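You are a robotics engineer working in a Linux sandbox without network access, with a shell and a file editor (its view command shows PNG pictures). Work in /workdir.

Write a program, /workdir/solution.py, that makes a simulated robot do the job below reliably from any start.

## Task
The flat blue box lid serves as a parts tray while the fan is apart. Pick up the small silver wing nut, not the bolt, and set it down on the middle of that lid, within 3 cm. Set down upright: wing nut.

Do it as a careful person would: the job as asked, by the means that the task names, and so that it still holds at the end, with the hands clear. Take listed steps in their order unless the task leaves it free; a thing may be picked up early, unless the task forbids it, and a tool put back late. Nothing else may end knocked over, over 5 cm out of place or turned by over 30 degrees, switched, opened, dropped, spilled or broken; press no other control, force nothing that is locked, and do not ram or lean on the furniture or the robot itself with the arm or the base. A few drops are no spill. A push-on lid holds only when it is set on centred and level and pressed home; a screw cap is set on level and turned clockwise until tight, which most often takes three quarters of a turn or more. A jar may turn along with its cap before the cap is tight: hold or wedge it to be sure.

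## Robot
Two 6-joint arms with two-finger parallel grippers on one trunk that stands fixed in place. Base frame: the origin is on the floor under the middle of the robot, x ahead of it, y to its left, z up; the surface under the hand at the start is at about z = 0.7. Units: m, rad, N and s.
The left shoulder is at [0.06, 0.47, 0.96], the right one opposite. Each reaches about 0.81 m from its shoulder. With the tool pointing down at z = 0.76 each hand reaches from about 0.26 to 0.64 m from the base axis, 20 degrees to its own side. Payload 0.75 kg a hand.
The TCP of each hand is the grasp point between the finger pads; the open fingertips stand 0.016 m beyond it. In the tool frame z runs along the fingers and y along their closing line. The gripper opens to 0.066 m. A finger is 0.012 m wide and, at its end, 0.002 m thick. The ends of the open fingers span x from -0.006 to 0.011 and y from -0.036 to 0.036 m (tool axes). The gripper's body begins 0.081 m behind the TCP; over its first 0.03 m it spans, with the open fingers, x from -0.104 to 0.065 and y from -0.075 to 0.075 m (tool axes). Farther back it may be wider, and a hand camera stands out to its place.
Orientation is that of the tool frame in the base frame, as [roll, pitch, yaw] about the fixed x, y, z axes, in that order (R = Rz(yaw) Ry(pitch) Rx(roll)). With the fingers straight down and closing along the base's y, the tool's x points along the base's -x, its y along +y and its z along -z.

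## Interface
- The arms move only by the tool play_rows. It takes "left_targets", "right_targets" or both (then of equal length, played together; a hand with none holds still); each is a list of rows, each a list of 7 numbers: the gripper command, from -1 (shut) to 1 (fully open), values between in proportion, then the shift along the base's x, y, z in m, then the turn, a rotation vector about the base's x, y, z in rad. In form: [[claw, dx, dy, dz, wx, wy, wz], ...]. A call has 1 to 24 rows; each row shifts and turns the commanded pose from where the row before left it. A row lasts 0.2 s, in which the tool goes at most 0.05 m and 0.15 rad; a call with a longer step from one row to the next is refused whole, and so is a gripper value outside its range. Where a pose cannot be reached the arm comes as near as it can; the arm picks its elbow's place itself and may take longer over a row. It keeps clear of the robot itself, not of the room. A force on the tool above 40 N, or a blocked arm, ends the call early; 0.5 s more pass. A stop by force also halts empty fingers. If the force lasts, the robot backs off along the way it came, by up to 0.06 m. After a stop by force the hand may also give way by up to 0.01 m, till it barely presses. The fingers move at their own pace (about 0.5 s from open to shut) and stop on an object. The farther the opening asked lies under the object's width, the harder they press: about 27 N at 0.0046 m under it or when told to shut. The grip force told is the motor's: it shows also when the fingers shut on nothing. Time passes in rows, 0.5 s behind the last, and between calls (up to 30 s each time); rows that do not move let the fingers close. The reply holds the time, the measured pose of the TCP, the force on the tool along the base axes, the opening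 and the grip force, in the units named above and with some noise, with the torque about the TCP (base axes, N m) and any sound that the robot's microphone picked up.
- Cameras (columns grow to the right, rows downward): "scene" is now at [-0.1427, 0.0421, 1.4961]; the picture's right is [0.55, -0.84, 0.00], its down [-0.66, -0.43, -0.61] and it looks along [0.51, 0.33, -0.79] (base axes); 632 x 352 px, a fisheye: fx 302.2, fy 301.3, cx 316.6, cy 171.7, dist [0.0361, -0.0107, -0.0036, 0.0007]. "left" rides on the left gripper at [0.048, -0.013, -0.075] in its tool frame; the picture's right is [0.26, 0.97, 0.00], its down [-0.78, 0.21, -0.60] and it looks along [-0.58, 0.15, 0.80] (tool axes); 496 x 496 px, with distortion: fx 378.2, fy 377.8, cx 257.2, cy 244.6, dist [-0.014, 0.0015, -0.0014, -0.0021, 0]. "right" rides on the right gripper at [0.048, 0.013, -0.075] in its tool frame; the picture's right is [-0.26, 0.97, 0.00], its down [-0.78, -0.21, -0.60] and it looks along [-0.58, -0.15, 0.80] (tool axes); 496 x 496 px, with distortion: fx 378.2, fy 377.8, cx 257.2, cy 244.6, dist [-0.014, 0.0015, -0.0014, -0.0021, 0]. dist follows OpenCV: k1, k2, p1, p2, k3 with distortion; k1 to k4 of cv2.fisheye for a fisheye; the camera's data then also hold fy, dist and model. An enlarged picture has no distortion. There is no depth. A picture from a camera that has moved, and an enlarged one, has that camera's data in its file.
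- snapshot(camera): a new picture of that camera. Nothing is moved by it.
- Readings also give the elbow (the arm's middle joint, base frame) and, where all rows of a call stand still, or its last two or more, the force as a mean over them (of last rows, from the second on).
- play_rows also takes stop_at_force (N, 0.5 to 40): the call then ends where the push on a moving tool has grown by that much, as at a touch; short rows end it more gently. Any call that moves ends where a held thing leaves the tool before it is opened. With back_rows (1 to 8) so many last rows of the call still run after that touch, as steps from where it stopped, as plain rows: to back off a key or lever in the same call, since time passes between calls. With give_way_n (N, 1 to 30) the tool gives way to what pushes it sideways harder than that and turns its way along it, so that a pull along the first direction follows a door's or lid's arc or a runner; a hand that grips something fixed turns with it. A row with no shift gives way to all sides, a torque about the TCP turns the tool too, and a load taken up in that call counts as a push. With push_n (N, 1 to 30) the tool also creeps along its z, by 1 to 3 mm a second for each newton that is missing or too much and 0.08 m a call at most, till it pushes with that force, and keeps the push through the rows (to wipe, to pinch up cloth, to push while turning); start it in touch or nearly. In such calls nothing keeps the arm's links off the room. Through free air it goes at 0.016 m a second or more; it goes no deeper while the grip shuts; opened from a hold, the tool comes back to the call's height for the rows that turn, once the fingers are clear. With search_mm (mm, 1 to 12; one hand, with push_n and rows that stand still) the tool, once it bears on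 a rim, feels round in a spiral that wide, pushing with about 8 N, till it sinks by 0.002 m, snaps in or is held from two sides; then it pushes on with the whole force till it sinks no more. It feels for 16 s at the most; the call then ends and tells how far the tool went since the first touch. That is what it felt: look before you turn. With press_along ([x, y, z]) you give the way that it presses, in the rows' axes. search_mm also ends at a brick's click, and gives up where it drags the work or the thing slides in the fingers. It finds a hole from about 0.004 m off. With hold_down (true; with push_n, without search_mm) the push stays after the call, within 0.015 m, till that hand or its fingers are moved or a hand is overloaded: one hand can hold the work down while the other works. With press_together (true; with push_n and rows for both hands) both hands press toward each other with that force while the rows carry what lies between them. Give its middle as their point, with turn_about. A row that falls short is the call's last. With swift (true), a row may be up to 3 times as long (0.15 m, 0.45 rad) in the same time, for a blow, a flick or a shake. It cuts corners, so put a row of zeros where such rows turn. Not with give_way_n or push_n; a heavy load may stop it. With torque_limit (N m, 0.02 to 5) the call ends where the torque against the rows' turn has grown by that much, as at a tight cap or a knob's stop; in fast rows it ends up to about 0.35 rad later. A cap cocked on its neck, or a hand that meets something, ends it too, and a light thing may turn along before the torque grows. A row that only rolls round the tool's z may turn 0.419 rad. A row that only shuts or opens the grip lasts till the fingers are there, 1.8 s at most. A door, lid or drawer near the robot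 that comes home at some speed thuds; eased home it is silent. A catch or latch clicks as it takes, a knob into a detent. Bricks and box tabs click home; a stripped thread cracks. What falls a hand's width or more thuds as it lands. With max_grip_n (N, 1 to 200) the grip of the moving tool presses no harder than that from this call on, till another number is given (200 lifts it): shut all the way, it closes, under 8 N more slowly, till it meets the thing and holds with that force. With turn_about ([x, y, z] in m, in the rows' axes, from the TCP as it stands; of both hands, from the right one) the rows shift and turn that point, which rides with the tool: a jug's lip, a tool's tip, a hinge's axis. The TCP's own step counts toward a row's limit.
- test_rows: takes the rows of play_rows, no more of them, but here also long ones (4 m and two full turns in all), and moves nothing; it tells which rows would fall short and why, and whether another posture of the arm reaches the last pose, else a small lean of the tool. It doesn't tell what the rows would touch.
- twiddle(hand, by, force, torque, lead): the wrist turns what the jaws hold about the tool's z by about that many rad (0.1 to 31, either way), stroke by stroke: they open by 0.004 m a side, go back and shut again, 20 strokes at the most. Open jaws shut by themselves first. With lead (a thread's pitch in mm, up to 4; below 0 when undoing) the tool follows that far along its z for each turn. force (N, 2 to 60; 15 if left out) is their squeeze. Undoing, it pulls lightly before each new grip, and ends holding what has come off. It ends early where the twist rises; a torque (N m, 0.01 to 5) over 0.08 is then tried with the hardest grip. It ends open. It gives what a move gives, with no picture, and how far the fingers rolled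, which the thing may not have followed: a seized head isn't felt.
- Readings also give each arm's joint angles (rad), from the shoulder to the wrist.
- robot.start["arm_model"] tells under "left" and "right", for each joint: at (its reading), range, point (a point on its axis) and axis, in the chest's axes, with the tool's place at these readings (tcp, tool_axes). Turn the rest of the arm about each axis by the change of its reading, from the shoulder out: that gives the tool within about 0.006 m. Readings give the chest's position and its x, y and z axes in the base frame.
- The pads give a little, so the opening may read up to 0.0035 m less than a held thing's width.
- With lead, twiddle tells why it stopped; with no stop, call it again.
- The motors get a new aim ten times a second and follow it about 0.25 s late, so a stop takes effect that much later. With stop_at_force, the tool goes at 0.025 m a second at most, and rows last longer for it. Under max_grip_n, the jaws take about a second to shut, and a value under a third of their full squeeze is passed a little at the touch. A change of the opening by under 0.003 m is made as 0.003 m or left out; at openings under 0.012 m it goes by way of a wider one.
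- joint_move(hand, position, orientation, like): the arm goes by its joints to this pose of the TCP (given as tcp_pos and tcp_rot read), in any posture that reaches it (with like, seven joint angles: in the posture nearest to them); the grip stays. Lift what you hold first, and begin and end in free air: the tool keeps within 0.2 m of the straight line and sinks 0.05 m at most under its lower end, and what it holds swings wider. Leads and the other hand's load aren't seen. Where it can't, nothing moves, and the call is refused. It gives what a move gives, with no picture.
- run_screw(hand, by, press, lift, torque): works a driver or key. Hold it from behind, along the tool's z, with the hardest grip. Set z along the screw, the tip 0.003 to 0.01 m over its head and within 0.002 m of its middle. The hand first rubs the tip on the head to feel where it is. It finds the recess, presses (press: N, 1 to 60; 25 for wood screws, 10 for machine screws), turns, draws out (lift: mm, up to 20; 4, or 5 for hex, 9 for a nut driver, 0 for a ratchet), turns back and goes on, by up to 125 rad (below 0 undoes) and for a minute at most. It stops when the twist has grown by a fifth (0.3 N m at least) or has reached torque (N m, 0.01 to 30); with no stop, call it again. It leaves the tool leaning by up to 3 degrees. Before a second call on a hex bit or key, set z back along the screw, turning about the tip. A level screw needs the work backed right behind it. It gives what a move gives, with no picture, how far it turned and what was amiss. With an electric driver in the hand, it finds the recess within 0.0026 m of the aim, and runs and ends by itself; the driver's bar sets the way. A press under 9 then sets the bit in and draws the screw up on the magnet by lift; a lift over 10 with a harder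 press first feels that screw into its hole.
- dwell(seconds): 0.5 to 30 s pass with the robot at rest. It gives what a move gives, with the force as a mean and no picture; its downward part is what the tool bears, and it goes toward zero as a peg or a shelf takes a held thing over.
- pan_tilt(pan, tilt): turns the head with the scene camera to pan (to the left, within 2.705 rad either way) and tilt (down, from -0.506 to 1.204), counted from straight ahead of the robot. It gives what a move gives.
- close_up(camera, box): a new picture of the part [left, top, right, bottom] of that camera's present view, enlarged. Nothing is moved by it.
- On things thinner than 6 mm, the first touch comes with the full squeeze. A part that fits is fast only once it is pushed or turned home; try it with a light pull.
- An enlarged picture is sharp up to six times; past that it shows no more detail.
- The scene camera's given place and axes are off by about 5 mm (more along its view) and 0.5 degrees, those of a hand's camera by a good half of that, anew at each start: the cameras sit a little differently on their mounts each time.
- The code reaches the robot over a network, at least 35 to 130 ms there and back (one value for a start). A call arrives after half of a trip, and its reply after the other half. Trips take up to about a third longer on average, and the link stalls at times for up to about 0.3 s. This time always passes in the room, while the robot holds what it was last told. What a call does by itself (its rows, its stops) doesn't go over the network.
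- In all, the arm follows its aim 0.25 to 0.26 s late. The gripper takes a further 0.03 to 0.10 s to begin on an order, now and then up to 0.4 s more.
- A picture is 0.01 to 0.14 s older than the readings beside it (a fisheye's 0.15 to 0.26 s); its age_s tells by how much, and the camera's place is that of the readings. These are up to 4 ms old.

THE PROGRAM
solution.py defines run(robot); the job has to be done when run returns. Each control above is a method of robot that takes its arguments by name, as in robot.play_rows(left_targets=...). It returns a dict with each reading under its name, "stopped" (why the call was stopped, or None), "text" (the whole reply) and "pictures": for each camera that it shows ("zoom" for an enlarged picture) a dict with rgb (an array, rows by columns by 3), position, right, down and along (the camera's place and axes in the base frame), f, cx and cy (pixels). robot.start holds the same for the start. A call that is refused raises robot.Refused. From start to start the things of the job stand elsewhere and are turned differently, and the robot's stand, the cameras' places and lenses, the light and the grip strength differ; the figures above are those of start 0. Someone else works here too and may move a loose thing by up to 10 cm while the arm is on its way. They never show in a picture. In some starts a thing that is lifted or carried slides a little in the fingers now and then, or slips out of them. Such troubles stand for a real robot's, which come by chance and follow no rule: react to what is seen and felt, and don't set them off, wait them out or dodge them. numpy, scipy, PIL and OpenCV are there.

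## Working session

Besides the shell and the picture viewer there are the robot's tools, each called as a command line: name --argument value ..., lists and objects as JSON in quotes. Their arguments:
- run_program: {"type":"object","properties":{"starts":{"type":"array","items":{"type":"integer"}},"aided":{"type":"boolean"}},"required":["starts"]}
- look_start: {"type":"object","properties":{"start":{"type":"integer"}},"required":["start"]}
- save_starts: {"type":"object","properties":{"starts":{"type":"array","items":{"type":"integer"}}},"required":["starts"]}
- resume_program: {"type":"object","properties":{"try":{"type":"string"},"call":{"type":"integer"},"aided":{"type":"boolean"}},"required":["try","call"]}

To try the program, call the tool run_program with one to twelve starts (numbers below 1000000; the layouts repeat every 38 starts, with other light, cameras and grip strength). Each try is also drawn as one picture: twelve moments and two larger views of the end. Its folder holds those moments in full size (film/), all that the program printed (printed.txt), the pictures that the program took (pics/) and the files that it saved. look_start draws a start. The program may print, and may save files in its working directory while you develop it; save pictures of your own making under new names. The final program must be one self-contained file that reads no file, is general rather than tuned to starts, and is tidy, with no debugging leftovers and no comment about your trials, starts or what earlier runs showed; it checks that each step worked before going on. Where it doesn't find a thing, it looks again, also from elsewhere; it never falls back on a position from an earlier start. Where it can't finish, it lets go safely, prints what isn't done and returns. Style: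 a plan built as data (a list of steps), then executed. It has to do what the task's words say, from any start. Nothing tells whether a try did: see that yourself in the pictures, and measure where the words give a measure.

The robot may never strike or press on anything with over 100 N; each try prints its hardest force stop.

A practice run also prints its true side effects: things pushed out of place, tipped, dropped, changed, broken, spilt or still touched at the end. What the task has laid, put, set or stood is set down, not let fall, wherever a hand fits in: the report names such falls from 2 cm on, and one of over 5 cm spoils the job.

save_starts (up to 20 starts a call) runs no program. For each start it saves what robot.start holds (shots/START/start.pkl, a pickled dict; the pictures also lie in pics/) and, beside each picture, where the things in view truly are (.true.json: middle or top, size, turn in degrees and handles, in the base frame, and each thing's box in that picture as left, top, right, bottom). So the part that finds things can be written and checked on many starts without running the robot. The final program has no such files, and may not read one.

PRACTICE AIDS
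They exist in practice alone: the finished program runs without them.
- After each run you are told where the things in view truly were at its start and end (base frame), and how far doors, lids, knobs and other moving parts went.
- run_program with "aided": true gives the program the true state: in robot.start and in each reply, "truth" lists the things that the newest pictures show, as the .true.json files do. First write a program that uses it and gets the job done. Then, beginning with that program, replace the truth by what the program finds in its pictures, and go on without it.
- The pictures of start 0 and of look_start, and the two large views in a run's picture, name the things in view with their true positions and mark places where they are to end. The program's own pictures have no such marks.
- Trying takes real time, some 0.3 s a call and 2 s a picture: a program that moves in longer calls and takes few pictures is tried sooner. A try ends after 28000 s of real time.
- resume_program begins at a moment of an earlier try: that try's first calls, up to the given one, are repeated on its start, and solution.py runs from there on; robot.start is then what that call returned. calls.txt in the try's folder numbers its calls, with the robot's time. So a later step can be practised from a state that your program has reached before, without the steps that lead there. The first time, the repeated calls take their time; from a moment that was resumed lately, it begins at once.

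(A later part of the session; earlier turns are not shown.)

run_program --starts '[3,5,6,8,9,14,15,22,23,33]' --aided true

```text
start 3: the program ran to its end; ended at 179 s after 136 calls; force stops 0; side effects: none; picture: runs/013_start3/film.png
truly, at the start (base frame, m): box lid middle [0.333, 0.159, 0.712], turned -10.0 degrees; bolt middle [0.4, -0.17, 0.709], turned -90.0 degrees; paint brush middle [0.51, -0.28, 0.708], turned 5.0 degrees; washing up bowl middle [0.74, 0.14, 0.775], turned -90.0 degrees; sponge middle [0.63, -0.115, 0.716]
truly, at the end (base frame, m): wing nut middle [0.325, 0.16, 0.729], turned 77.0 degrees; box lid middle [0.333, 0.159, 0.712], turned -10.0 degrees; fourth rim clip of the small front guard middle [0.597, -0.473, 0.779], turned to 70.0 degrees (shut 0.0, open 70.0); paint brush middle [0.51, -0.28, 0.708], turned 5.0 degrees; bolt middle [0.4, -0.17, 0.709], turned -90.0 degrees
truly, parts that move: fourth rim clip of the small front guard turns from 0 (shut) to 70 (open) degrees: 70 at the start, 70 to 70 on the way, 70 at the end; fifth rim clip of the small front guard turns from 0 (shut) to 70 (open) degrees: 70 at the start, 70 to 70 on the way, 70 at the end
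route right (0.237 -0.127 h179 l30) -> (0.327 0.155 h75 l30) final=True
Could not hover over the wing nut: the wing nut is not where it was.
route right (0.232 -0.126 h184 l30) -> (0.327 0.155 h75 l30) final=True
Could not put the fingers round the hub: the wing nut is not where it was.
route right (0.232 -0.126 h184 l30) -> (0.327 0.155 h75 l30) final=True
width 11.9 bias [0. 0. 0.]
Done: the wing nut stands 9 mm from the middle of the lid.
calls 136

start 5: the program ran to its end; ended at 67 s after 60 calls; force stops 0; side effects: none; picture: runs/013_start5/film.png
truly, at the start (base frame, m): wing nut middle [0.297, -0.158, 0.71], turned 131.0 degrees; box lid middle [0.39, 0.157, 0.712], turned 169.0 degrees; bolt middle [0.5, -0.22, 0.709], turned -90.0 degrees; paint brush middle [0.61, -0.33, 0.708], turned 5.0 degrees; sponge middle [0.73, -0.165, 0.716]
truly, at the end (base frame, m): wing nut middle [0.393, 0.15, 0.729], turned 94.0 degrees; box lid middle [0.39, 0.157, 0.712], turned 169.0 degrees; paint brush middle [0.61, -0.33, 0.708], turned 5.0 degrees; fourth rim clip of the small front guard middle [0.697, -0.523, 0.779], turned to 70.0 degrees (shut 0.0, open 70.0)
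truly, parts that move: fourth rim clip of the small front guard turns from 0 (shut) to 70 (open) degrees: 70 at the start, 70 to 70 on the way, 70 at the end
route left (0.309 -0.166 h-48 l30) -> (0.403 0.147 h-90 l30) final=True
width 12.9 bias [-18.8   1.2   0. ]
Done: the wing nut stands 8 mm from the middle of the lid.
calls 60

start 6: the program ran to its end; ended at 64 s after 54 calls; force stops 0; side effects: none; picture: runs/013_start6/film.png
truly, at the start (base frame, m): wing nut middle [0.283, -0.175, 0.71], turned 37.0 degrees; box lid middle [0.427, 0.057, 0.712], turned -164.0 degrees; bolt middle [0.5, -0.22, 0.709], turned -90.0 degrees; paint brush middle [0.61, -0.33, 0.708], turned 5.0 degrees; sponge middle [0.73, -0.165, 0.716]
truly, at the end (base frame, m): wing nut middle [0.424, 0.057, 0.729], turned -153.0 degrees; box lid middle [0.427, 0.057, 0.712], turned -164.0 degrees; bolt middle [0.5, -0.22, 0.709], turned -90.0 degrees; paint brush middle [0.61, -0.33, 0.708], turned 5.0 degrees; fourth rim clip of the small front guard middle [0.697, -0.523, 0.779], turned to 70.0 degrees (shut 0.0, open 70.0)
truly, parts that move: fourth rim clip of the small front guard turns from 0 (shut) to 70 (open) degrees: 70 at the start, 70 to 70 on the way, 70 at the end
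route right (0.286 -0.176 h36 l-20) -> (0.429 0.057 h210 l-20) final=True
width 11.8 bias [-1.3 -7.   0. ]
Done: the wing nut stands 0 mm from the middle of the lid.
calls 54

start 8: the program crashed; ended at 58 s after 55 calls; force stops 0; side effects: storage box lid is still touched; wing nut is still touched; picture: runs/013_start8/film.png
truly, at the start (base frame, m): box lid middle [0.357, 0.14, 0.712], turned -114.0 degrees; bolt middle [0.45, -0.17, 0.709], turned -90.0 degrees; paint brush middle [0.56, -0.28, 0.708], turned 5.0 degrees; sponge middle [0.68, -0.115, 0.716]; washing up bowl middle [0.79, 0.14, 0.775], turned -90.0 degrees
truly, at the end (base frame, m): wing nut middle [0.357, 0.139, 0.729], turned 60.0 degrees; box lid middle [0.357, 0.14, 0.712], turned -114.0 degrees; sponge middle [0.68, -0.115, 0.716]; washing up bowl middle [0.79, 0.14, 0.775], turned -90.0 degrees
truly, parts that move: fourth rim clip of the small front guard turns from 0 (shut) to 70 (open) degrees: 70 at the start, 70 to 70 on the way, 70 at the end
^^^^^^^^^^^^^^^^^^^^^^^^^^^^^^^^^^^^^^^^^^^^^^^^^^
  File "solution.py", line 501, in lower_to_touch
    self.play_aims([self.aim + self.joints(tcp - 2 * MM * UP, turn) - self.joints(tcp, turn)])
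    ~~~~~~~~~~~~~~^^^^^^^^^^^^^^^^^^^^^^^^^^^^^^^^^^^^^^^^^^^^^^^^^^^^^^^^^^^^^^^^^^^^^^^^^^^^
  File "solution.py", line 457, in play_aims
    self.play([row for a, b in zip(marks, marks[1:]) for row in rows_between(a, b, self.claw)])
    ~~~~~~~~~^^^^^^^^^^^^^^^^^^^^^^^^^^^^^^^^^^^^^^^^^^^^^^^^^^^^^^^^^^^^^^^^^^^^^^^^^^^^^^^^^^
  File "solution.py", line 453, in play
    raise Setback(f"the {self.name} arm was stopped: {self.reply['stopped'] or 'out of reach'}")
<run_path>.Setback: the right arm was stopped: out of reach

During handling of the above exception, another exception occurred:

Traceback (most recent call last):
  File "solution.py", line 852, in run
    try: _run(_Robot(robot))
         ~~~~^^^^^^^^^^^^^^^
  File "solution.py", line 796, in run
    execute(job, TRANSFER)
    ~~~~~~~^^^^^^^^^^^^^^^
  File "solution.py", line 850, in execute
    return _ex(job, [wrapped(s) for s in steps])
  File "solution.py", line 783, in execute
    job.let_go()
    ~~~~~~~~~~^^
  File "solution.py", line 750, in let_go
    self.set_down()
    ~~~~~~~~~~~~~^^
  File "solution.py", line 738, in set_down
    arm.lower_to_touch(self.floor(arm.in_base(TIP)) + self.grip_height - 20 * MM)
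    ~~~~~~~~~~~~~~~~~~^^^^^^^^^^^^^^^^^^^^^^^^^^^^^^^^^^^^^^^^^^^^^^^^^^^^^^^^^^^
  File "solution.py", line 495, in lower_to_touch
    self.go(raised(self.stance(), -3 * MM))
    ~~~~~~~^^^^^^^^^^^^^^^^^^^^^^^^^^^^^^^^
  File "solution.py", line 482, in go
    self.follow(self.joints(*tool_pose(path)))
    ~~~~~~~~~~~^^^^^^^^^^^^^^^^^^^^^^^^^^^^^^^
  File "solution.py", line 472, in follow
    self.play_aims(aims[1:])
    ~~~~~~~~~~~~~~^^^^^^^^^^
  File "solution.py", line 457, in play_aims
    self.play([row for a, b in zip(marks, marks[1:]) for row in rows_between(a, b, self.claw)])
    ~~~~~~~~~^^^^^^^^^^^^^^^^^^^^^^^^^^^^^^^^^^^^^^^^^^^^^^^^^^^^^^^^^^^^^^^^^^^^^^^^^^^^^^^^^^
  File "solution.py", line 453, in play
    raise Setback(f"the {self.name} arm was stopped: {self.reply['stopped'] or 'out of reach'}")
<run_path>.Setback: the right arm was stopped: out of reach

start 9: the program ran to its end; ended at 245 s after 168 calls; force stops 1, the hardest at 40 N; side effects: wing nut tipped; picture: runs/013_start9/film.png
truly, at the start (base frame, m): wing nut middle [0.342, -0.12, 0.71], turned 27.0 degrees; box lid middle [0.489, 0.213, 0.712], turned -6.0 degrees; bolt middle [0.55, -0.17, 0.709], turned -90.0 degrees
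truly, at the end (base frame, m): box lid middle [0.489, 0.213, 0.712], turned -6.0 degrees; bolt middle [0.55, -0.17, 0.709], turned -90.0 degrees; paint brush middle [0.66, -0.28, 0.708], turned 5.0 degrees; fourth rim clip of the small front guard middle [0.747, -0.473, 0.779], turned to 70.0 degrees (shut 0.0, open 70.0)
truly, parts that move: fourth rim clip of the small front guard turns from 0 (shut) to 70 (open) degrees: 70 at the start, 70 to 70 on the way, 70 at the end
route right (0.347 -0.128 h26 l0) -> (0.347 -0.128 h-60 l0) final=False
Could not hover over the wing nut: the wing nut is not where it was.
route right (0.400 -0.191 h34 l-20) -> (0.328 0.133 h-90 l-20) final=False
Could not come down to the hub: the wing nut is not where it was.
route right (0.400 -0.191 h33 l-20) -> (0.328 0.133 h-90 l-20) final=False
width 11.6 bias [-7.5  7.5  0. ]
Could not let go and withdraw: the right arm was stopped: stopped in row 1 (right hand): the force on the tool passed its limit at 40 N (the readings are from after the stop); the commanded pose is now the measured one.
Could not find the wing nut: the wing nut was not found.
Could not find the wing nut: the wing nut was not found.
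Could not find the wing nut: the wing nut was not found.
Not done: the wing nut does not stand on the middle of the lid.
calls 168

start 14: the program ran to its end; ended at 56 s after 54 calls; force stops 0; side effects: none; picture: runs/013_start14/film.png
truly, at the start (base frame, m): box lid middle [0.34, 0.038, 0.712], turned -162.0 degrees; paint brush middle [0.56, -0.33, 0.708], turned 5.0 degrees; bolt middle [0.45, -0.22, 0.709], turned -90.0 degrees; fourth rim clip of the small front guard middle [0.647, -0.523, 0.779], turned to 70.0 degrees (shut 0.0, open 70.0); sponge middle [0.68, -0.165, 0.716]
truly, at the end (base frame, m): wing nut middle [0.339, 0.038, 0.729], turned 148.0 degrees; box lid middle [0.339, 0.036, 0.712], turned -162.0 degrees; bolt middle [0.45, -0.22, 0.709], turned -90.0 degrees; paint brush middle [0.56, -0.33, 0.708], turned 5.0 degrees; fourth rim clip of the small front guard middle [0.647, -0.523, 0.779], turned to 70.0 degrees (shut 0.0, open 70.0)
truly, parts that move: fourth rim clip of the small front guard turns from 0 (shut) to 70 (open) degrees: 70 at the start, 70 to 70 on the way, 70 at the end
route right (0.246 -0.216 h-4 l-5) -> (0.345 0.027 h-30 l-5) final=True
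width 11.8 bias [-3.5  4.6  0. ]
Done: the wing nut stands 3 mm from the middle of the lid.
calls 54

start 15: the program crashed; ended at 71 s after 56 calls; force stops 1, the hardest at 40 N; side effects: none; picture: runs/013_start15/film.png
truly, at the start (base frame, m): wing nut middle [0.318, -0.166, 0.71], turned 137.0 degrees; box lid middle [0.455, 0.125, 0.712], turned -162.0 degrees; bolt middle [0.55, -0.17, 0.709], turned -90.0 degrees; paint brush middle [0.66, -0.28, 0.708], turned 5.0 degrees
truly, at the end (base frame, m): wing nut middle [0.318, -0.166, 0.71], turned 137.0 degrees; box lid middle [0.455, 0.125, 0.712], turned -162.0 degrees; bolt middle [0.55, -0.17, 0.709], turned -90.0 degrees; paint brush middle [0.66, -0.28, 0.708], turned 5.0 degrees; fourth rim clip of the small front guard middle [0.747, -0.473, 0.779], turned to 70.0 degrees (shut 0.0, open 70.0)
truly, parts that move: fourth rim clip of the small front guard turns from 0 (shut) to 70 (open) degrees: 70 at the start, 70 to 70 on the way, 70 at the end
()[2], 0)), PARKS[name])
    ~~~~~~^^^^^^^^^^^^^^^^^^^^^^^^^^^^^^^^^^^^^^^^^^^^^^^^^^^^^^^^^^^^^^^^^^^
  File "solution.py", line 482, in go
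    self.follow(self.joints(*tool_pose(path)))
    ~~~~~~~~~~~^^^^^^^^^^^^^^^^^^^^^^^^^^^^^^^
  File "solution.py", line 472, in follow
    self.play_aims(aims[1:])
    ~~~~~~~~~~~~~~^^^^^^^^^^
  File "solution.py", line 457, in play_aims
    self.play([row for a, b in zip(marks, marks[1:]) for row in rows_between(a, b, self.claw)])
    ~~~~~~~~~^^^^^^^^^^^^^^^^^^^^^^^^^^^^^^^^^^^^^^^^^^^^^^^^^^^^^^^^^^^^^^^^^^^^^^^^^^^^^^^^^^
  File "solution.py", line 453, in play
    raise Setback(f"the {self.name} arm was stopped: {self.reply['stopped'] or 'out of reach'}")
<run_path>.Setback: the left arm was stopped: stopped in row 2 (left hand): the force on the tool passed its limit at 40 N (the readings are from after the stop); the commanded pose is now the measured one

During handling of the above exception, another exception occurred:

Traceback (most recent call last):
  File "solution.py", line 852, in run
    try: _run(_Robot(robot))
         ~~~~^^^^^^^^^^^^^^^
  File "solution.py", line 791, in run
    if not execute(job, SURVEY):
           ~~~~~~~^^^^^^^^^^^^^
  File "solution.py", line 850, in execute
    return _ex(job, [wrapped(s) for s in steps])
  File "solution.py", line 783, in execute
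    job.let_go()
    ~~~~~~~~~~^^
  File "solution.py", line 752, in let_go
    self.withdraw()
    ~~~~~~~~~~~~~^^
  File "solution.py", line 743, in withdraw
    arm.go(raised(arm.stance(), 0.06), step=0.015)
    ~~~~~~^^^^^^^^^^^^^^^^^^^^^^^^^^^^^^^^^^^^^^^^
  File "solution.py", line 482, in go
    self.follow(self.joints(*tool_pose(path)))
    ~~~~~~~~~~~^^^^^^^^^^^^^^^^^^^^^^^^^^^^^^^
  File "solution.py", line 472, in follow
    self.play_aims(aims[1:])
    ~~~~~~~~~~~~~~^^^^^^^^^^
  File "solution.py", line 457, in play_aims
    self.play([row for a, b in zip(marks, marks[1:]) for row in rows_between(a, b, self.claw)])
    ~~~~~~~~~^^^^^^^^^^^^^^^^^^^^^^^^^^^^^^^^^^^^^^^^^^^^^^^^^^^^^^^^^^^^^^^^^^^^^^^^^^^^^^^^^^
  File "solution.py", line 453, in play
    raise Setback(f"the {self.name} arm was stopped: {self.reply['stopped'] or 'out of reach'}")
<run_path>.Setback: the left arm was stopped: out of reach

start 22: the program ran to its end; ended at 70 s after 58 calls; force stops 0; side effects: none; picture: runs/013_start22/film.png
truly, at the start (base frame, m): wing nut middle [0.438, -0.151, 0.71], turned -89.0 degrees; box lid middle [0.376, 0.152, 0.712], turned -71.0 degrees; bolt middle [0.5, -0.17, 0.709], turned -90.0 degrees; paint brush middle [0.61, -0.28, 0.708], turned 5.0 degrees
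truly, at the end (base frame, m): wing nut middle [0.374, 0.152, 0.729], turned -119.0 degrees; box lid middle [0.376, 0.152, 0.712], turned -71.0 degrees; bolt middle [0.5, -0.17, 0.709], turned -90.0 degrees; paint brush middle [0.61, -0.28, 0.708], turned 5.0 degrees; fourth rim clip of the small front guard middle [0.697, -0.473, 0.779], turned to 70.0 degrees (shut 0.0, open 70.0)
truly, parts that move: fourth rim clip of the small front guard turns from 0 (shut) to 70 (open) degrees: 70 at the start, 70 to 70 on the way, 70 at the end
route right (0.443 -0.150 h91 l35) -> (0.377 0.155 h60 l35) final=True
Could not hover over the wing nut: the wing nut is not where it was.
route right (0.428 -0.240 h103 l35) -> (0.377 0.155 h60 l35) final=True
width 11.7 bias [-4.8 -1.3  0. ]
Done: the wing nut stands 1 mm from the middle of the lid.
calls 58

start 23: the program ran to its end; ended at 71 s after 67 calls; force stops 0; side effects: none; picture: runs/013_start23/film.png
truly, at the start (base frame, m): wing nut middle [0.362, -0.101, 0.71], turned -89.0 degrees; box lid middle [0.397, 0.131, 0.712], turned -18.0 degrees; bolt middle [0.5, -0.12, 0.709], turned -90.0 degrees; paint brush middle [0.61, -0.23, 0.708], turned 5.0 degrees; sponge middle [0.73, -0.065, 0.716]
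truly, at the end (base frame, m): wing nut middle [0.397, 0.128, 0.729], turned -92.0 degrees; box lid middle [0.397, 0.131, 0.712], turned -18.0 degrees; fourth rim clip of the small front guard middle [0.697, -0.423, 0.779], turned to 70.0 degrees (shut 0.0, open 70.0); paint brush middle [0.61, -0.23, 0.708], turned 5.0 degrees; bolt middle [0.5, -0.12, 0.709], turned -90.0 degrees
truly, parts that move: fourth rim clip of the small front guard turns from 0 (shut) to 70 (open) degrees: 70 at the start, 70 to 70 on the way, 70 at the end
route left (0.363 -0.097 h93 l-20) -> (0.397 0.135 h90 l-20) final=True
width 11.5 bias [-1.1 -8.8  0. ]
Done: the wing nut stands 4 mm from the middle of the lid.
calls 67

start 33: the program ran to its end; ended at 141 s after 137 calls; force stops 0; side effects: none; picture: runs/013_start33/film.png
truly, at the start (base frame, m): box lid middle [0.54, 0.002, 0.712], turned -127.0 degrees; bolt middle [0.339, -0.226, 0.709], turned -135.0 degrees; paint brush middle [0.339, -0.382, 0.708], turned -40.0 degrees; sponge middle [0.541, -0.35, 0.716]
truly, at the end (base frame, m): wing nut middle [0.538, 0.013, 0.729], turned -116.0 degrees; box lid middle [0.54, 0.002, 0.712], turned -127.0 degrees; paint brush middle [0.339, -0.382, 0.708], turned -40.0 degrees; sponge middle [0.541, -0.35, 0.716]; bolt middle [0.339, -0.226, 0.709], turned -135.0 degrees
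route left (0.235 -0.002 h-215 l20) -> (0.536 0.012 h-45 l20) final=True
Could not hover over the wing nut: the wing nut is not where it was.
route right (0.203 -0.055 h153 l35) -> (0.536 0.012 h60 l35) final=True
width 11.5 bias [0. 0. 0.]
Done: the wing nut stands 10 mm from the middle of the lid.
calls 137
```

```bash
cd /workdir; echo 8; tail -32 runs/013_start8/trace.txt | cut -c1-230; echo 15; cat runs/013_start15/trace.txt | cut -c1-200 | sed -n '8,200p' | grep -v "true "
```

```text
8
      #40 r n4 tip [380.4 -58.5  39.5] w 11.6 F [-8.2 -8.9  5.3] t 43.4  
                     true wing nut [0.385, -0.061, 0.749] 85.0 1
      #41 r n4 tip [373.5  -9.3  38.7] w 11.6 F [ -8.3 -11.7   6. ] t 44.8  
                     true wing nut [0.378, -0.013, 0.747] 78.0 0
      #42 r n4 tip [369.6  42.1  39.9] w 11.6 F [ -9.2 -14.6   3.8] t 46.2  
                     true wing nut [0.374, 0.038, 0.748] 72.0 1
      #43 r n4 tip [358.8  92.3  38.3] w 11.6 F [ -9.3 -19.7   4.5] t 47.5  
                     true wing nut [0.363, 0.088, 0.746] 66.0 1
      #44 r n4 tip [354.2 139.7  38.1] w 11.6 F [-12.4 -27.1   4.8] t 48.9  
                     true wing nut [0.357, 0.136, 0.745] 60.0 2
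      #45 r n2 tip [353.9 142.   40. ] w 11.6 F [-12.1 -28.8   5.1] t 49.9  
                     true wing nut [0.357, 0.139, 0.747] 60.0 2
== set it down #45
      #46 r n2 tip [354.9 144.2  37.8] w 11.6 F [1.9 3.8 3.4] t 51.0  
                     true wing nut [0.358, 0.141, 0.744] 61.0 2
      #47 r n1 tip [354.6 144.1  36.1] w 11.6 F [ -8.4 -19.2   4.5] t 51.8  
                     true wing nut [0.358, 0.141, 0.743] 61.0 2
      #48 r n1 tip [355.  144.3  34.2] w 11.6 F [-3.8 -7.5  4.9] t 52.6  
                     true wing nut [0.358, 0.141, 0.741] 61.0 2
      #49 r n1 tip [355.3 144.9  34.2] w 11.6 F [-3.2 -6.5  4.6] t 53.4  
      #50 r n1 tip [354.5 143.3  29.8] w 11.6 F [ -8.1 -15.7   5.2] t 54.1  
                     true wing nut [0.358, 0.14, 0.736] 61.0 2
      #51 r n1 tip [355.  144.3  29.8] w 11.6 F [-1.1 -0.6  3.6] t 54.9  
                     true wing nut [0.358, 0.141, 0.737] 61.0 2
      #52 r n1 tip [354.6 143.6  26.7] w 11.6 F [4.  9.3 2.8] t 55.7  
                     true wing nut [0.358, 0.14, 0.733] 61.0 2
      #53 r n1 tip [354.  142.2  22.4] w 11.6 F [ 4.3 10.   4.9] t 56.5  
                     true wing nut [0.357, 0.138, 0.729] 61.0 2
      #54 r n1 tip [354.1 142.5  22.4] w 11.6 F [0.5 2.2 4. ] t 57.3  ['right hand out of reach, approached as far as the arm can: row 1 (row 1: joint 2 at its end (1 is at the shoulder); short by 0.003 m and 0.0 rad)']
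                     true wing nut [0.357, 0.139, 0.729] 61.0 1
!! Setback('the right arm was stopped: out of reach')
      #55 r n2 tip [354.2 142.9  22.7] w 11.6 F [2.8 7.9 6.2] t 58.3  ['right hand out of reach, approached as far as the arm can: row 2 (row 2: joint 2 at its end (1 is at the shoulder); short by 0.004 m and 0.0 rad)']
15
   #5 lid 0.59 [461.7 140.1   3.2] [0.455, 0.125, 0.712]
== find the wing nut #5
   #6 nut 0.54 [ 325.9 -151.9   -4.3] yaw 138 tilt 1.3 px/mm 1.9 cpu 1.0 ([0.318, -0.166, 0.71], 137.0, 0)
== choose a hand and a route #6
      #7 test every row is in reach
      #8 test every row is in reach
   route left (0.326 -0.152 h-42 l30) -> (0.462 0.140 h-90 l30) final=True
== see where the fingertips are #8
      #9 l n1 tip [361.4 418.4 266.3] w 65.9 F [10.9 -2.3 -1.6] t 8.8  
      #10 l n2 tip [357.9 421.3 259. ] w 65.9 F [3.1 0.1 7.5] t 9.9  
   #11 fingers 0.39 [ 0.2  1.4 -0.2]
== hover over the wing nut #11
      #12 l n21 tip [ 297.3 -122.8   56.2] w 30.0 F [ 2.2 -6.9  4.8] t 15.0  
      #13 l n2 tip [ 299.1 -126.8   61. ] w 30.0 F [-8.8 25.2  4.7] t 16.0  
   #14 nut 0.42 [ 319.1 -168.4   -1.3] yaw 133 tilt 2.6 px/mm 3.5 cpu 0.3 ([0.318, -0.166, 0.71], 137.0, 0)
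== come down to the wings #14
      #15 l n6 tip [ 308.3 -158.3   29. ] w 30.0 F [-10.9  32.    6.3] t 18.4  
   #16 nut 0.52 [ 318.7 -167.7    0.9] yaw 135 tilt 1.3 px/mm 6.2 cpu 0.2 ([0.318, -0.166, 0.71], 137.0, 0)
== come down to the hub #16
      #17 l n3 tip [ 315.2 -161.7   16.6] w 30.0 F [-11.2  32.6   6.1] t 19.9  ['left hand out of reach, approached as far as the arm can: row 3 (row 3: joint 2 at its end (1 is at the shoulder); shor
!! Setback('the left arm was stopped: out of reach')
      #18 l n1 tip [ 315.4 -161.9   16.7] w 30.0 F [-10.6  33.1   8.1] t 20.7  
      #19 l n6 tip [ 313.3 -157.1   58.2] w 30.0 F [  7.6 -20.9  -9.1] t 22.5  
== clear the view #19
      #20 l n23 tip [360.6 416.8 274.3] w 30.0 F [  0.5   0.  -10.3] t 27.7  
== find the lid #20
   #21 lid 0.59 [461.6 140.2   3.3] [0.455, 0.125, 0.712]
== find the wing nut #21
   #22 nut 0.52 [ 326.3 -151.6   -4.5] yaw 138 tilt 1.4 px/mm 1.8 cpu 1.0 ([0.318, -0.166, 0.71], 137.0, 0)
== choose a hand and a route #22
      #23 test every row is in reach
      #24 test every row is in reach
   route left (0.326 -0.152 h-42 l30) -> (0.462 0.140 h-90 l30) final=True
== see where the fingertips are #24
== hover over the wing nut #24
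      #25 l n20 tip [ 301.2 -120.    50. ] w 30.0 F [-0.9  5.2  4.9] t 34.0  
      #26 l n2 tip [ 300.9 -128.7   62.7] w 30.0 F [-7.  26.3  4.6] t 35.0  
   #27 nut 0.42 [ 321.2 -169.6   -3.7] yaw 132 tilt 1.3 px/mm 3.5 cpu 0.4 ([0.318, -0.166, 0.71], 137.0, 0)
== come down to the wings #27
      #28 l n5 tip [ 310.7 -158.6   27.2] w 30.0 F [-10.3  31.8   6.9] t 37.1  
   #29 nut 0.51 [ 319.  -167.7    0.9] yaw 135 tilt 1.1 px/mm 6.3 cpu 0.2 ([0.318, -0.166, 0.71], 137.0, 0)
      #30 l n2 tip [ 308.6 -158.2   25.8] w 30.0 F [ 10.6 -32.  -11.6] t 38.5  
      #31 l n2 tip [ 306.8 -157.8   30. ] w 30.0 F [  9.4 -28.7 -11.7] t 39.5  
   #32 nut 0.51 [ 319.  -167.3    0.5] yaw 135 tilt 1.6 px/mm 6.1 cpu 0.2 ([0.318, -0.166, 0.71], 137.0, 0)
== come down to the hub #32
      #33 l n3 tip [ 311.9 -164.6   21.5] w 30.0 F [-10.2  33.8   7.2] t 41.0  ['left hand out of reach, approached as far as the arm can: row 3 (row 3: joint 2 at its end (1 is at the shoulder); shor
!! Setback('the left arm was stopped: out of reach')
      #34 l n1 tip [ 312.1 -164.8   21.5] w 30.0 F [-10.4  32.2   7.4] t 41.8  
      #35 l n7 tip [ 312.2 -161.3   63.1] w 30.0 F [-1.5  5.3 -7.3] t 43.8  
== clear the view #35
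      #36 l n22 tip [357.1 416.6 273.5] w 30.0 F [ -0.8  -0.5 -10.2] t 48.8  
== find the lid #36
   #37 lid 0.60 [461.6 140.2   3.2] [0.455, 0.125, 0.712]
== find the wing nut #37
   #38 nut 0.55 [ 325.8 -151.5   -4.2] yaw 138 tilt 1.9 px/mm 1.8 cpu 1.2 ([0.318, -0.166, 0.71], 137.0, 0)
== choose a hand and a route #38
      #39 test every row is in reach
      #40 test every row is in reach
   route left (0.326 -0.151 h-42 l30) -> (0.462 0.140 h-90 l30) final=True
== see where the fingertips are #40
== hover over the wing nut #40
      #41 l n20 tip [ 306.8 -118.1   50.3] w 30.0 F [ 2.4 -6.9  4.9] t 55.2  
      #42 l n2 tip [ 299.3 -128.1   62. ] w 30.0 F [-7.7 27.7  4.1] t 56.2  
   #43 nut 0.39 [ 321.  -169.5   -3.6] yaw 132 tilt 1.2 px/mm 3.5 cpu 0.3 ([0.318, -0.166, 0.71], 137.0, 0)
== come down to the wings #43
      #44 l n5 tip [ 311.6 -158.4   26.1] w 30.0 F [-10.4  31.4   6.4] t 58.3  
   #45 nut 0.49 [ 319.6 -168.2   -0.1] yaw 135 tilt 2.5 px/mm 6.3 cpu 0.1 ([0.318, -0.166, 0.71], 137.0, 0)
      #46 l n2 tip [ 307.4 -159.2   26.7] w 30.0 F [ 10.2 -32.8  -9.5] t 59.8  
      #47 l n2 tip [ 309.8 -156.4   26.4] w 30.0 F [ 10.9 -36.2 -10.7] t 60.8  
      #48 l n2 tip [ 308.6 -157.1   27.9] w 30.0 F [-7.5 24.1  2.7] t 61.8  
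      #49 l n2 tip [ 307.3 -158.8   31.9] w 30.0 F [-7.4 25.8  2.9] t 62.8  
   #50 nut 0.51 [ 319.5 -167.7    0.4] yaw 135 tilt 2.0 px/mm 6.1 cpu 0.1 ([0.318, -0.166, 0.71], 137.0, 0)
== come down to the hub #50
      #51 l n3 tip [ 313.8 -166.8   25.4] w 30.0 F [-11.1  34.3   6.6] t 64.2  ['left hand out of reach, approached as far as the arm can: row 3 (row 3: joint 2 at its end (1 is at the shoulder); shor
!! Setback('the left arm was stopped: out of reach')
      #52 l n1 tip [ 314.  -166.8   25.3] w 30.0 F [-8.7 28.2  6.5] t 65.0  
      #53 l n8 tip [ 313.7 -165.3   71.1] w 30.0 F [  9.4 -28.5  -7.3] t 67.3  
== clear the view #53
      #54 l n22 tip [ 313.3 -164.7   70.5] w 30.0 F [ 1.5 -7.8  0.5] t 68.2 stopped in row 2 (left hand): the force on the tool passed its limit at 40 N (the readings are from after the stop); the com
!! Setback('the left arm was stopped: stopped in row 2 (left hand): the force on the tool passed its limit at 40 N (the readings are from after the stop); the commanded pose is now the measured one')
      #55 l n1 tip [ 313.3 -164.7   70.4] w 30.0 F [ 2.3 -7.  -1.1] t 69.0  
      #56 l n13 tip [ 289.8 -102.6   72.8] w 30.0 F [-3.4  8.4  1.3] t 71.0  ['left hand out of reach, approached as far as the arm can: row 7 (row 7: joint 2 at its end (1 is at the shoulder); short 
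```

```bash
cd /workdir; grep -n "" runs/013_start9/trace.txt | cut -c1-170 | sed -n '35,150p' | cut -d: -f2-
```

```text
== choose a hand and a route #20
      #21 test every row is in reach
      #22 test every row is in reach
   route right (0.400 -0.191 h34 l-20) -> (0.328 0.133 h-90 l-20) final=False
== see where the fingertips are #22
== hover over the wing nut #22
      #23 r n11 tip [ 415.7 -183.8   61.9] w 29.9 F [4.9 2.1 4.1] t 25.9  
      #24 r n2 tip [ 419.8 -179.5   68.1] w 29.9 F [-18.4 -13.9   2.6] t 26.9  
   #25 nut 0.51 [ 392.3 -180.5   -1.7] yaw 32 tilt 0.8 px/mm 3.6 cpu 0.2 ([0.393, -0.183, 0.71], 34.0, 0)
== come down to the wings #25
      #26 r n5 tip [ 401.2 -176.1   29.6] w 29.9 F [4.2 1.9 6. ] t 28.9  
   #27 nut 0.54 [ 392.4 -180.9   -0.5] yaw 31 tilt 0.2 px/mm 6.0 cpu 0.2 ([0.393, -0.183, 0.71], 34.0, 0)
== come down to the hub #27
      #28 r n3 tip [ 393.9 -181.5   13.3] w 29.9 F [3.9 2.1 4. ] t 30.3  
   #29 nut 0.57 [ 393.  -181.4   -1.2] yaw 31 tilt 0.3 px/mm 5.7 cpu 0.2 ([0.393, -0.183, 0.71], 34.0, 0)
      #30 r n2 tip [ 396.8 -179.8   11. ] w 29.9 F [-16.  -11.7   4.9] t 31.8  
      #31 r n2 tip [ 395.6 -181.9   10.2] w 29.9 F [15.9 12.8 -9.9] t 32.8  
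      #32 r n2 tip [ 395.6 -182.1   10.3] w 29.9 F [11.4  9.3 -9.6] t 33.8  
   #33 nut 0.34 [ 395.7 -180.8   -4.1] yaw 31 tilt 1.9 px/mm 5.5 cpu 0.2 ([0.393, -0.183, 0.71], 34.0, 0)
   #34 nut 0.32 [ 395.5 -180.6   -3.4] yaw 31 tilt 1.6 px/mm 3.5 cpu 0.5 ([0.393, -0.183, 0.71], 34.0, 0)
!! Setback('the wing nut is not where it was')
      #35 r n1 tip [ 395.6 -182.2   10.7] w 29.9 F [ 8.1  7.4 -7.5] t 35.5  
      #36 r n7 tip [ 395.2 -182.5   71.8] w 29.9 F [ 0.8  0.8 -8.7] t 37.5  
== clear the view #36
      #37 r n11 tip [ 364.9 -379.2  270.6] w 29.9 F [14.3  3.9  3.6] t 40.3  
== find the lid #37
   #38 lid 0.64 [486.4 206.8   7.8] [0.489, 0.213, 0.712]
== find the wing nut #38
   #39 nut 0.54 [ 399.7 -191.3   -1.6] yaw 33 tilt 0.7 px/mm 1.8 cpu 1.2 ([0.393, -0.183, 0.71], 34.0, 0)
== choose a hand and a route #39
      #40 test every row is in reach
      #41 test every row is in reach
   route right (0.400 -0.191 h33 l-20) -> (0.328 0.133 h-90 l-20) final=False
== see where the fingertips are #41
== hover over the wing nut #41
      #42 r n11 tip [ 414.  -182.7   62.9] w 29.9 F [4.4 2.4 4.2] t 44.9  
      #43 r n2 tip [ 419.2 -178.7   68. ] w 29.9 F [-18.9 -15.2   2.5] t 45.9  
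   #44 nut 0.50 [ 392.3 -180.3   -1.7] yaw 31 tilt 0.3 px/mm 3.6 cpu 0.3 ([0.393, -0.183, 0.71], 34.0, 0)
== come down to the wings #44
      #45 r n5 tip [ 401.5 -175.8   31. ] w 29.9 F [4.1 2.4 3.8] t 47.9  
   #46 nut 0.54 [ 392.5 -181.    -1.2] yaw 31 tilt 0.6 px/mm 5.9 cpu 0.1 ([0.393, -0.183, 0.71], 34.0, 0)
== come down to the hub #46
      #47 r n4 tip [ 394.3 -180.4   12.2] w 29.9 F [4.4 2.7 4.2] t 49.5  
   #48 nut 0.57 [ 393.  -181.3   -0.8] yaw 31 tilt 0.1 px/mm 5.8 cpu 0.2 ([0.393, -0.183, 0.71], 34.0, 0)
== put the fingers round the hub #48
      #49 r n2 tip [ 392.3 -183.7    2.4] w 29.9 F [6.8 4.5 9.4] t 50.8  
   #50 nut 0.47 [ 393.2 -181.6   -1.5] yaw 22 tilt 0.6 px/mm 5.6 cpu 0.3 ([0.393, -0.183, 0.71], 34.0, 0)
== grip the hub #50
      #51 r n1 tip [ 392.3 -183.8    2.4] w 11.6 F [-5.8 -5.3  8.9] t 52.2  
== carry the wing nut over the lid #51
      #52 r n4 tip [ 391.  -184.2   38.3] w 11.6 F [ 8.5  6.8 -8.9] t 53.6  
                     true wing nut [0.392, -0.183, 0.745] 34.0 1
      #53 r n2 tip [ 394.  -183.4   42.5] w 11.6 F [-3.5 -1.6 -8.4] t 54.6  
                     true wing nut [0.395, -0.182, 0.75] 34.0 1
      #54 r n4 tip [ 377.7 -132.3   42.5] w 11.6 F [-14.2 -13.3   5.7] t 56.0  
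                     true wing nut [0.378, -0.132, 0.748] 14.0 0
      #55 r n4 tip [367.7 -74.   40. ] w 11.6 F [-14.6 -15.8   6.2] t 57.5  
                     true wing nut [0.367, -0.074, 0.745] -6.0 1
      #56 r n4 tip [356.8 -22.6  41.5] w 11.6 F [-13.8 -16.5   5.6] t 58.9  
                     true wing nut [0.356, -0.022, 0.746] -26.0 1
      #57 r n4 tip [344.9  33.1  40.4] w 11.6 F [-14.1 -19.5   6.1] t 60.4  
                     true wing nut [0.343, 0.034, 0.746] -47.0 1
      #58 r n4 tip [332.   83.2  40.9] w 11.6 F [-14.2 -22.8   4.9] t 61.9  
                     true wing nut [0.33, 0.084, 0.747] -67.0 2
      #59 r n4 tip [318.5 138.8  37.6] w 11.6 F [-14.  -31.1   4.4] t 63.3  
                     true wing nut [0.316, 0.14, 0.744] -87.0 2
      #60 r n2 tip [320.6 139.8  41.1] w 11.6 F [-15.9 -31.3   4.2] t 64.3  
                     true wing nut [0.318, 0.141, 0.748] -87.0 2
== set it down #60
      #61 r n2 tip [321.2 140.8  34.9] w 11.6 F [14.5 30.6 -6.9] t 65.3  
                     true wing nut [0.319, 0.142, 0.741] -87.0 2
      #62 r n1 tip [321.5 141.3  34.7] w 11.6 F [13.8 29.  -6.6] t 66.1  
                     true wing nut [0.319, 0.143, 0.741] -87.0 2
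      #63 r n1 tip [321.3 141.6  35.1] w 11.6 F [ 3.4  9.7 -4.7] t 67.1  
      #64 r n1 tip [322.1 142.8  35.4] w 11.6 F [ 7.7 19.3 -2.7] t 68.0  
                     true wing nut [0.32, 0.144, 0.742] -87.0 2
      #65 r n1 tip [321.3 141.   32.7] w 11.6 F [15.9 32.1 -9.9] t 68.8  
                     true wing nut [0.319, 0.142, 0.739] -87.0 1
== let go and withdraw #65
      #66 r n1 tip [321.3 141.3  36.2] w 29.6 F [-14.1 -25.6   3.1] t 69.7 stopped in row 1 (right hand): the force on the tool passed its limit at 40 N (the readings
                     true wing nut [0.334, 0.143, 0.726] -87.0 90
!! Setback('the right arm was stopped: stopped in row 1 (right hand): the force on the tool passed its limit at 40 N (the readings are from after the stop); the comma
      #67 r n1 tip [321.3 141.4  36.4] w 29.6 F [ -8.4 -17.4   2.3] t 70.6  
      #68 r n6 tip [320.2 141.1  82.4] w 29.6 F [ 0.4  0.4 -9.5] t 72.4  
== clear the view #68
      #69 r n21 tip [ 355.5 -374.7  272.5] w 29.6 F [14.3  4.8  2.7] t 77.3  
== find the lid #69
   #70 lid 0.64 [486.3 206.9   7.9] [0.489, 0.213, 0.712]
== find the wing nut #70
   #71 nut 0.32 [336.9 135.9  17.5] yaw 105 tilt 2.3 px/mm 1.8 cpu 1.4 ([0.334, 0.143, 0.726], -87.0, 90)
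   #72 nut 0.23 [ 563.5 -154.5    0.2] yaw 38 tilt 0.9 px/mm 1.7 cpu 1.2 ([0.334, 0.143, 0.726], -87.0, 90)
   #73 nut 0.30 [333.8 137.5  18.7] yaw 108 tilt 2.8 px/mm 1.9 cpu 1.2 ([0.334, 0.143, 0.726], -87.0, 90)
   #74 nut 0.28 [ 573.5 -299.7    0.3] yaw 1 tilt 3.5 px/mm 1.6 cpu 1.4 ([0.334, 0.143, 0.726], -87.0, 90)
   #75 nut 0.23 [ 742.3 -261.5   -0. ] yaw 35 tilt 1.6 px/mm 1.7 cpu 1.4 ([0.334, 0.143, 0.726], -87.0, 90)
      #76 test every row is in reach
      #77 r n9 tip [323.5 -82.7 181.7] w 29.6 F [-14.  -15.2  -0.8] t 87.4  
   #78 nut 0.26 [263.6 -63.    1.6] yaw 65 tilt 2.2 px/mm 1.4 cpu 2.7 ([0.334, 0.143, 0.726], -87.0, 90)
   #79 nut 0.28 [260.5 -68.5  -0.7] yaw 56 tilt 3.1 px/mm 4.4 cpu 0.3 ([0.334, 0.143, 0.726], -87.0, 90)
      #80 r n11 tip [ 360.8 -379.3  265.7] w 29.6 F [13.8  5.   3.2] t 93.5  
      #81 test every row is in reach
      #82 r n6 tip [ 317.2 -245.2  182.2] w 29.6 F [-12.5  -8.1  -0.6] t 95.4  
   #83 nut 0.30 [ 557.4 -300.6    1.2] yaw 6 tilt 1.3 px/mm 1.1 cpu 2.7 ([0.334, 0.143, 0.726], -87.0, 90)
   #84 nut 0.22 [ 559.4 -299.4   -1.5] yaw 8 tilt 1.8 px/mm 4.7 cpu 0.3 ([0.334, 0.143, 0.726], -87.0, 90)
      #85 r n8 tip [ 361.7 -373.8  262.6] w 29.6 F [14.7  5.1  2.3] t 100.9  
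      #86 test every row is in reach
      #87 l n10 tip [320.7 104.6 172.2] w 66.0 F [-14.9  15.5  -1.3] t 103.6  
   #88 nut 0.23 [331.1 130.5  16.7] yaw 134 tilt 0.7 px/mm 1.4 cpu 2.7 ([0.334, 0.143, 0.726], -87.0, 90)
   #89 nut 0.21 [343.9 143.8  19.7] yaw 59 tilt 3.3 px/mm 4.1 cpu 0.3 ([0.334, 0.143, 0.726], -87.0, 90)
      #90 l n11 tip [361.4 414.4 267.9] w 66.0 F [14.9 -3.3  3.1] t 109.6  
      #91 test every row is in reach
      #92 r n24 tip [ 307.5 -146.9  164.8] w 29.6 F [ -9.  -11.9  -1. ] t 115.1  
      #93 r n1 tip [ 303.9 -135.3  160.2] w 29.6 F [ -9.6 -12.   -0.3] t 115.9  
   #94 nut 0.24 [ 135.5 -133.6    2. ] yaw 5 tilt 2.0 px/mm 1.2 cpu 1.9 ([0.334, 0.143, 0.726], -87.0, 90)
   #95 nut 0.22 [ 202.6 -119.3   -0.8] yaw 167 tilt 0.6 px/mm 4.7 cpu 0.4 ([0.334, 0.143, 0.726], -87.0, 90)
      #96 r n24 tip [ 351.4 -343.2  250.8] w 29.6 F [ 0.4  0.9 -9.4] t 123.8  
      #97 r n3 tip [ 359.7 -373.9  261.1] w 29.6 F [ 0.5  1.1 -9.4] t 125.0  
```

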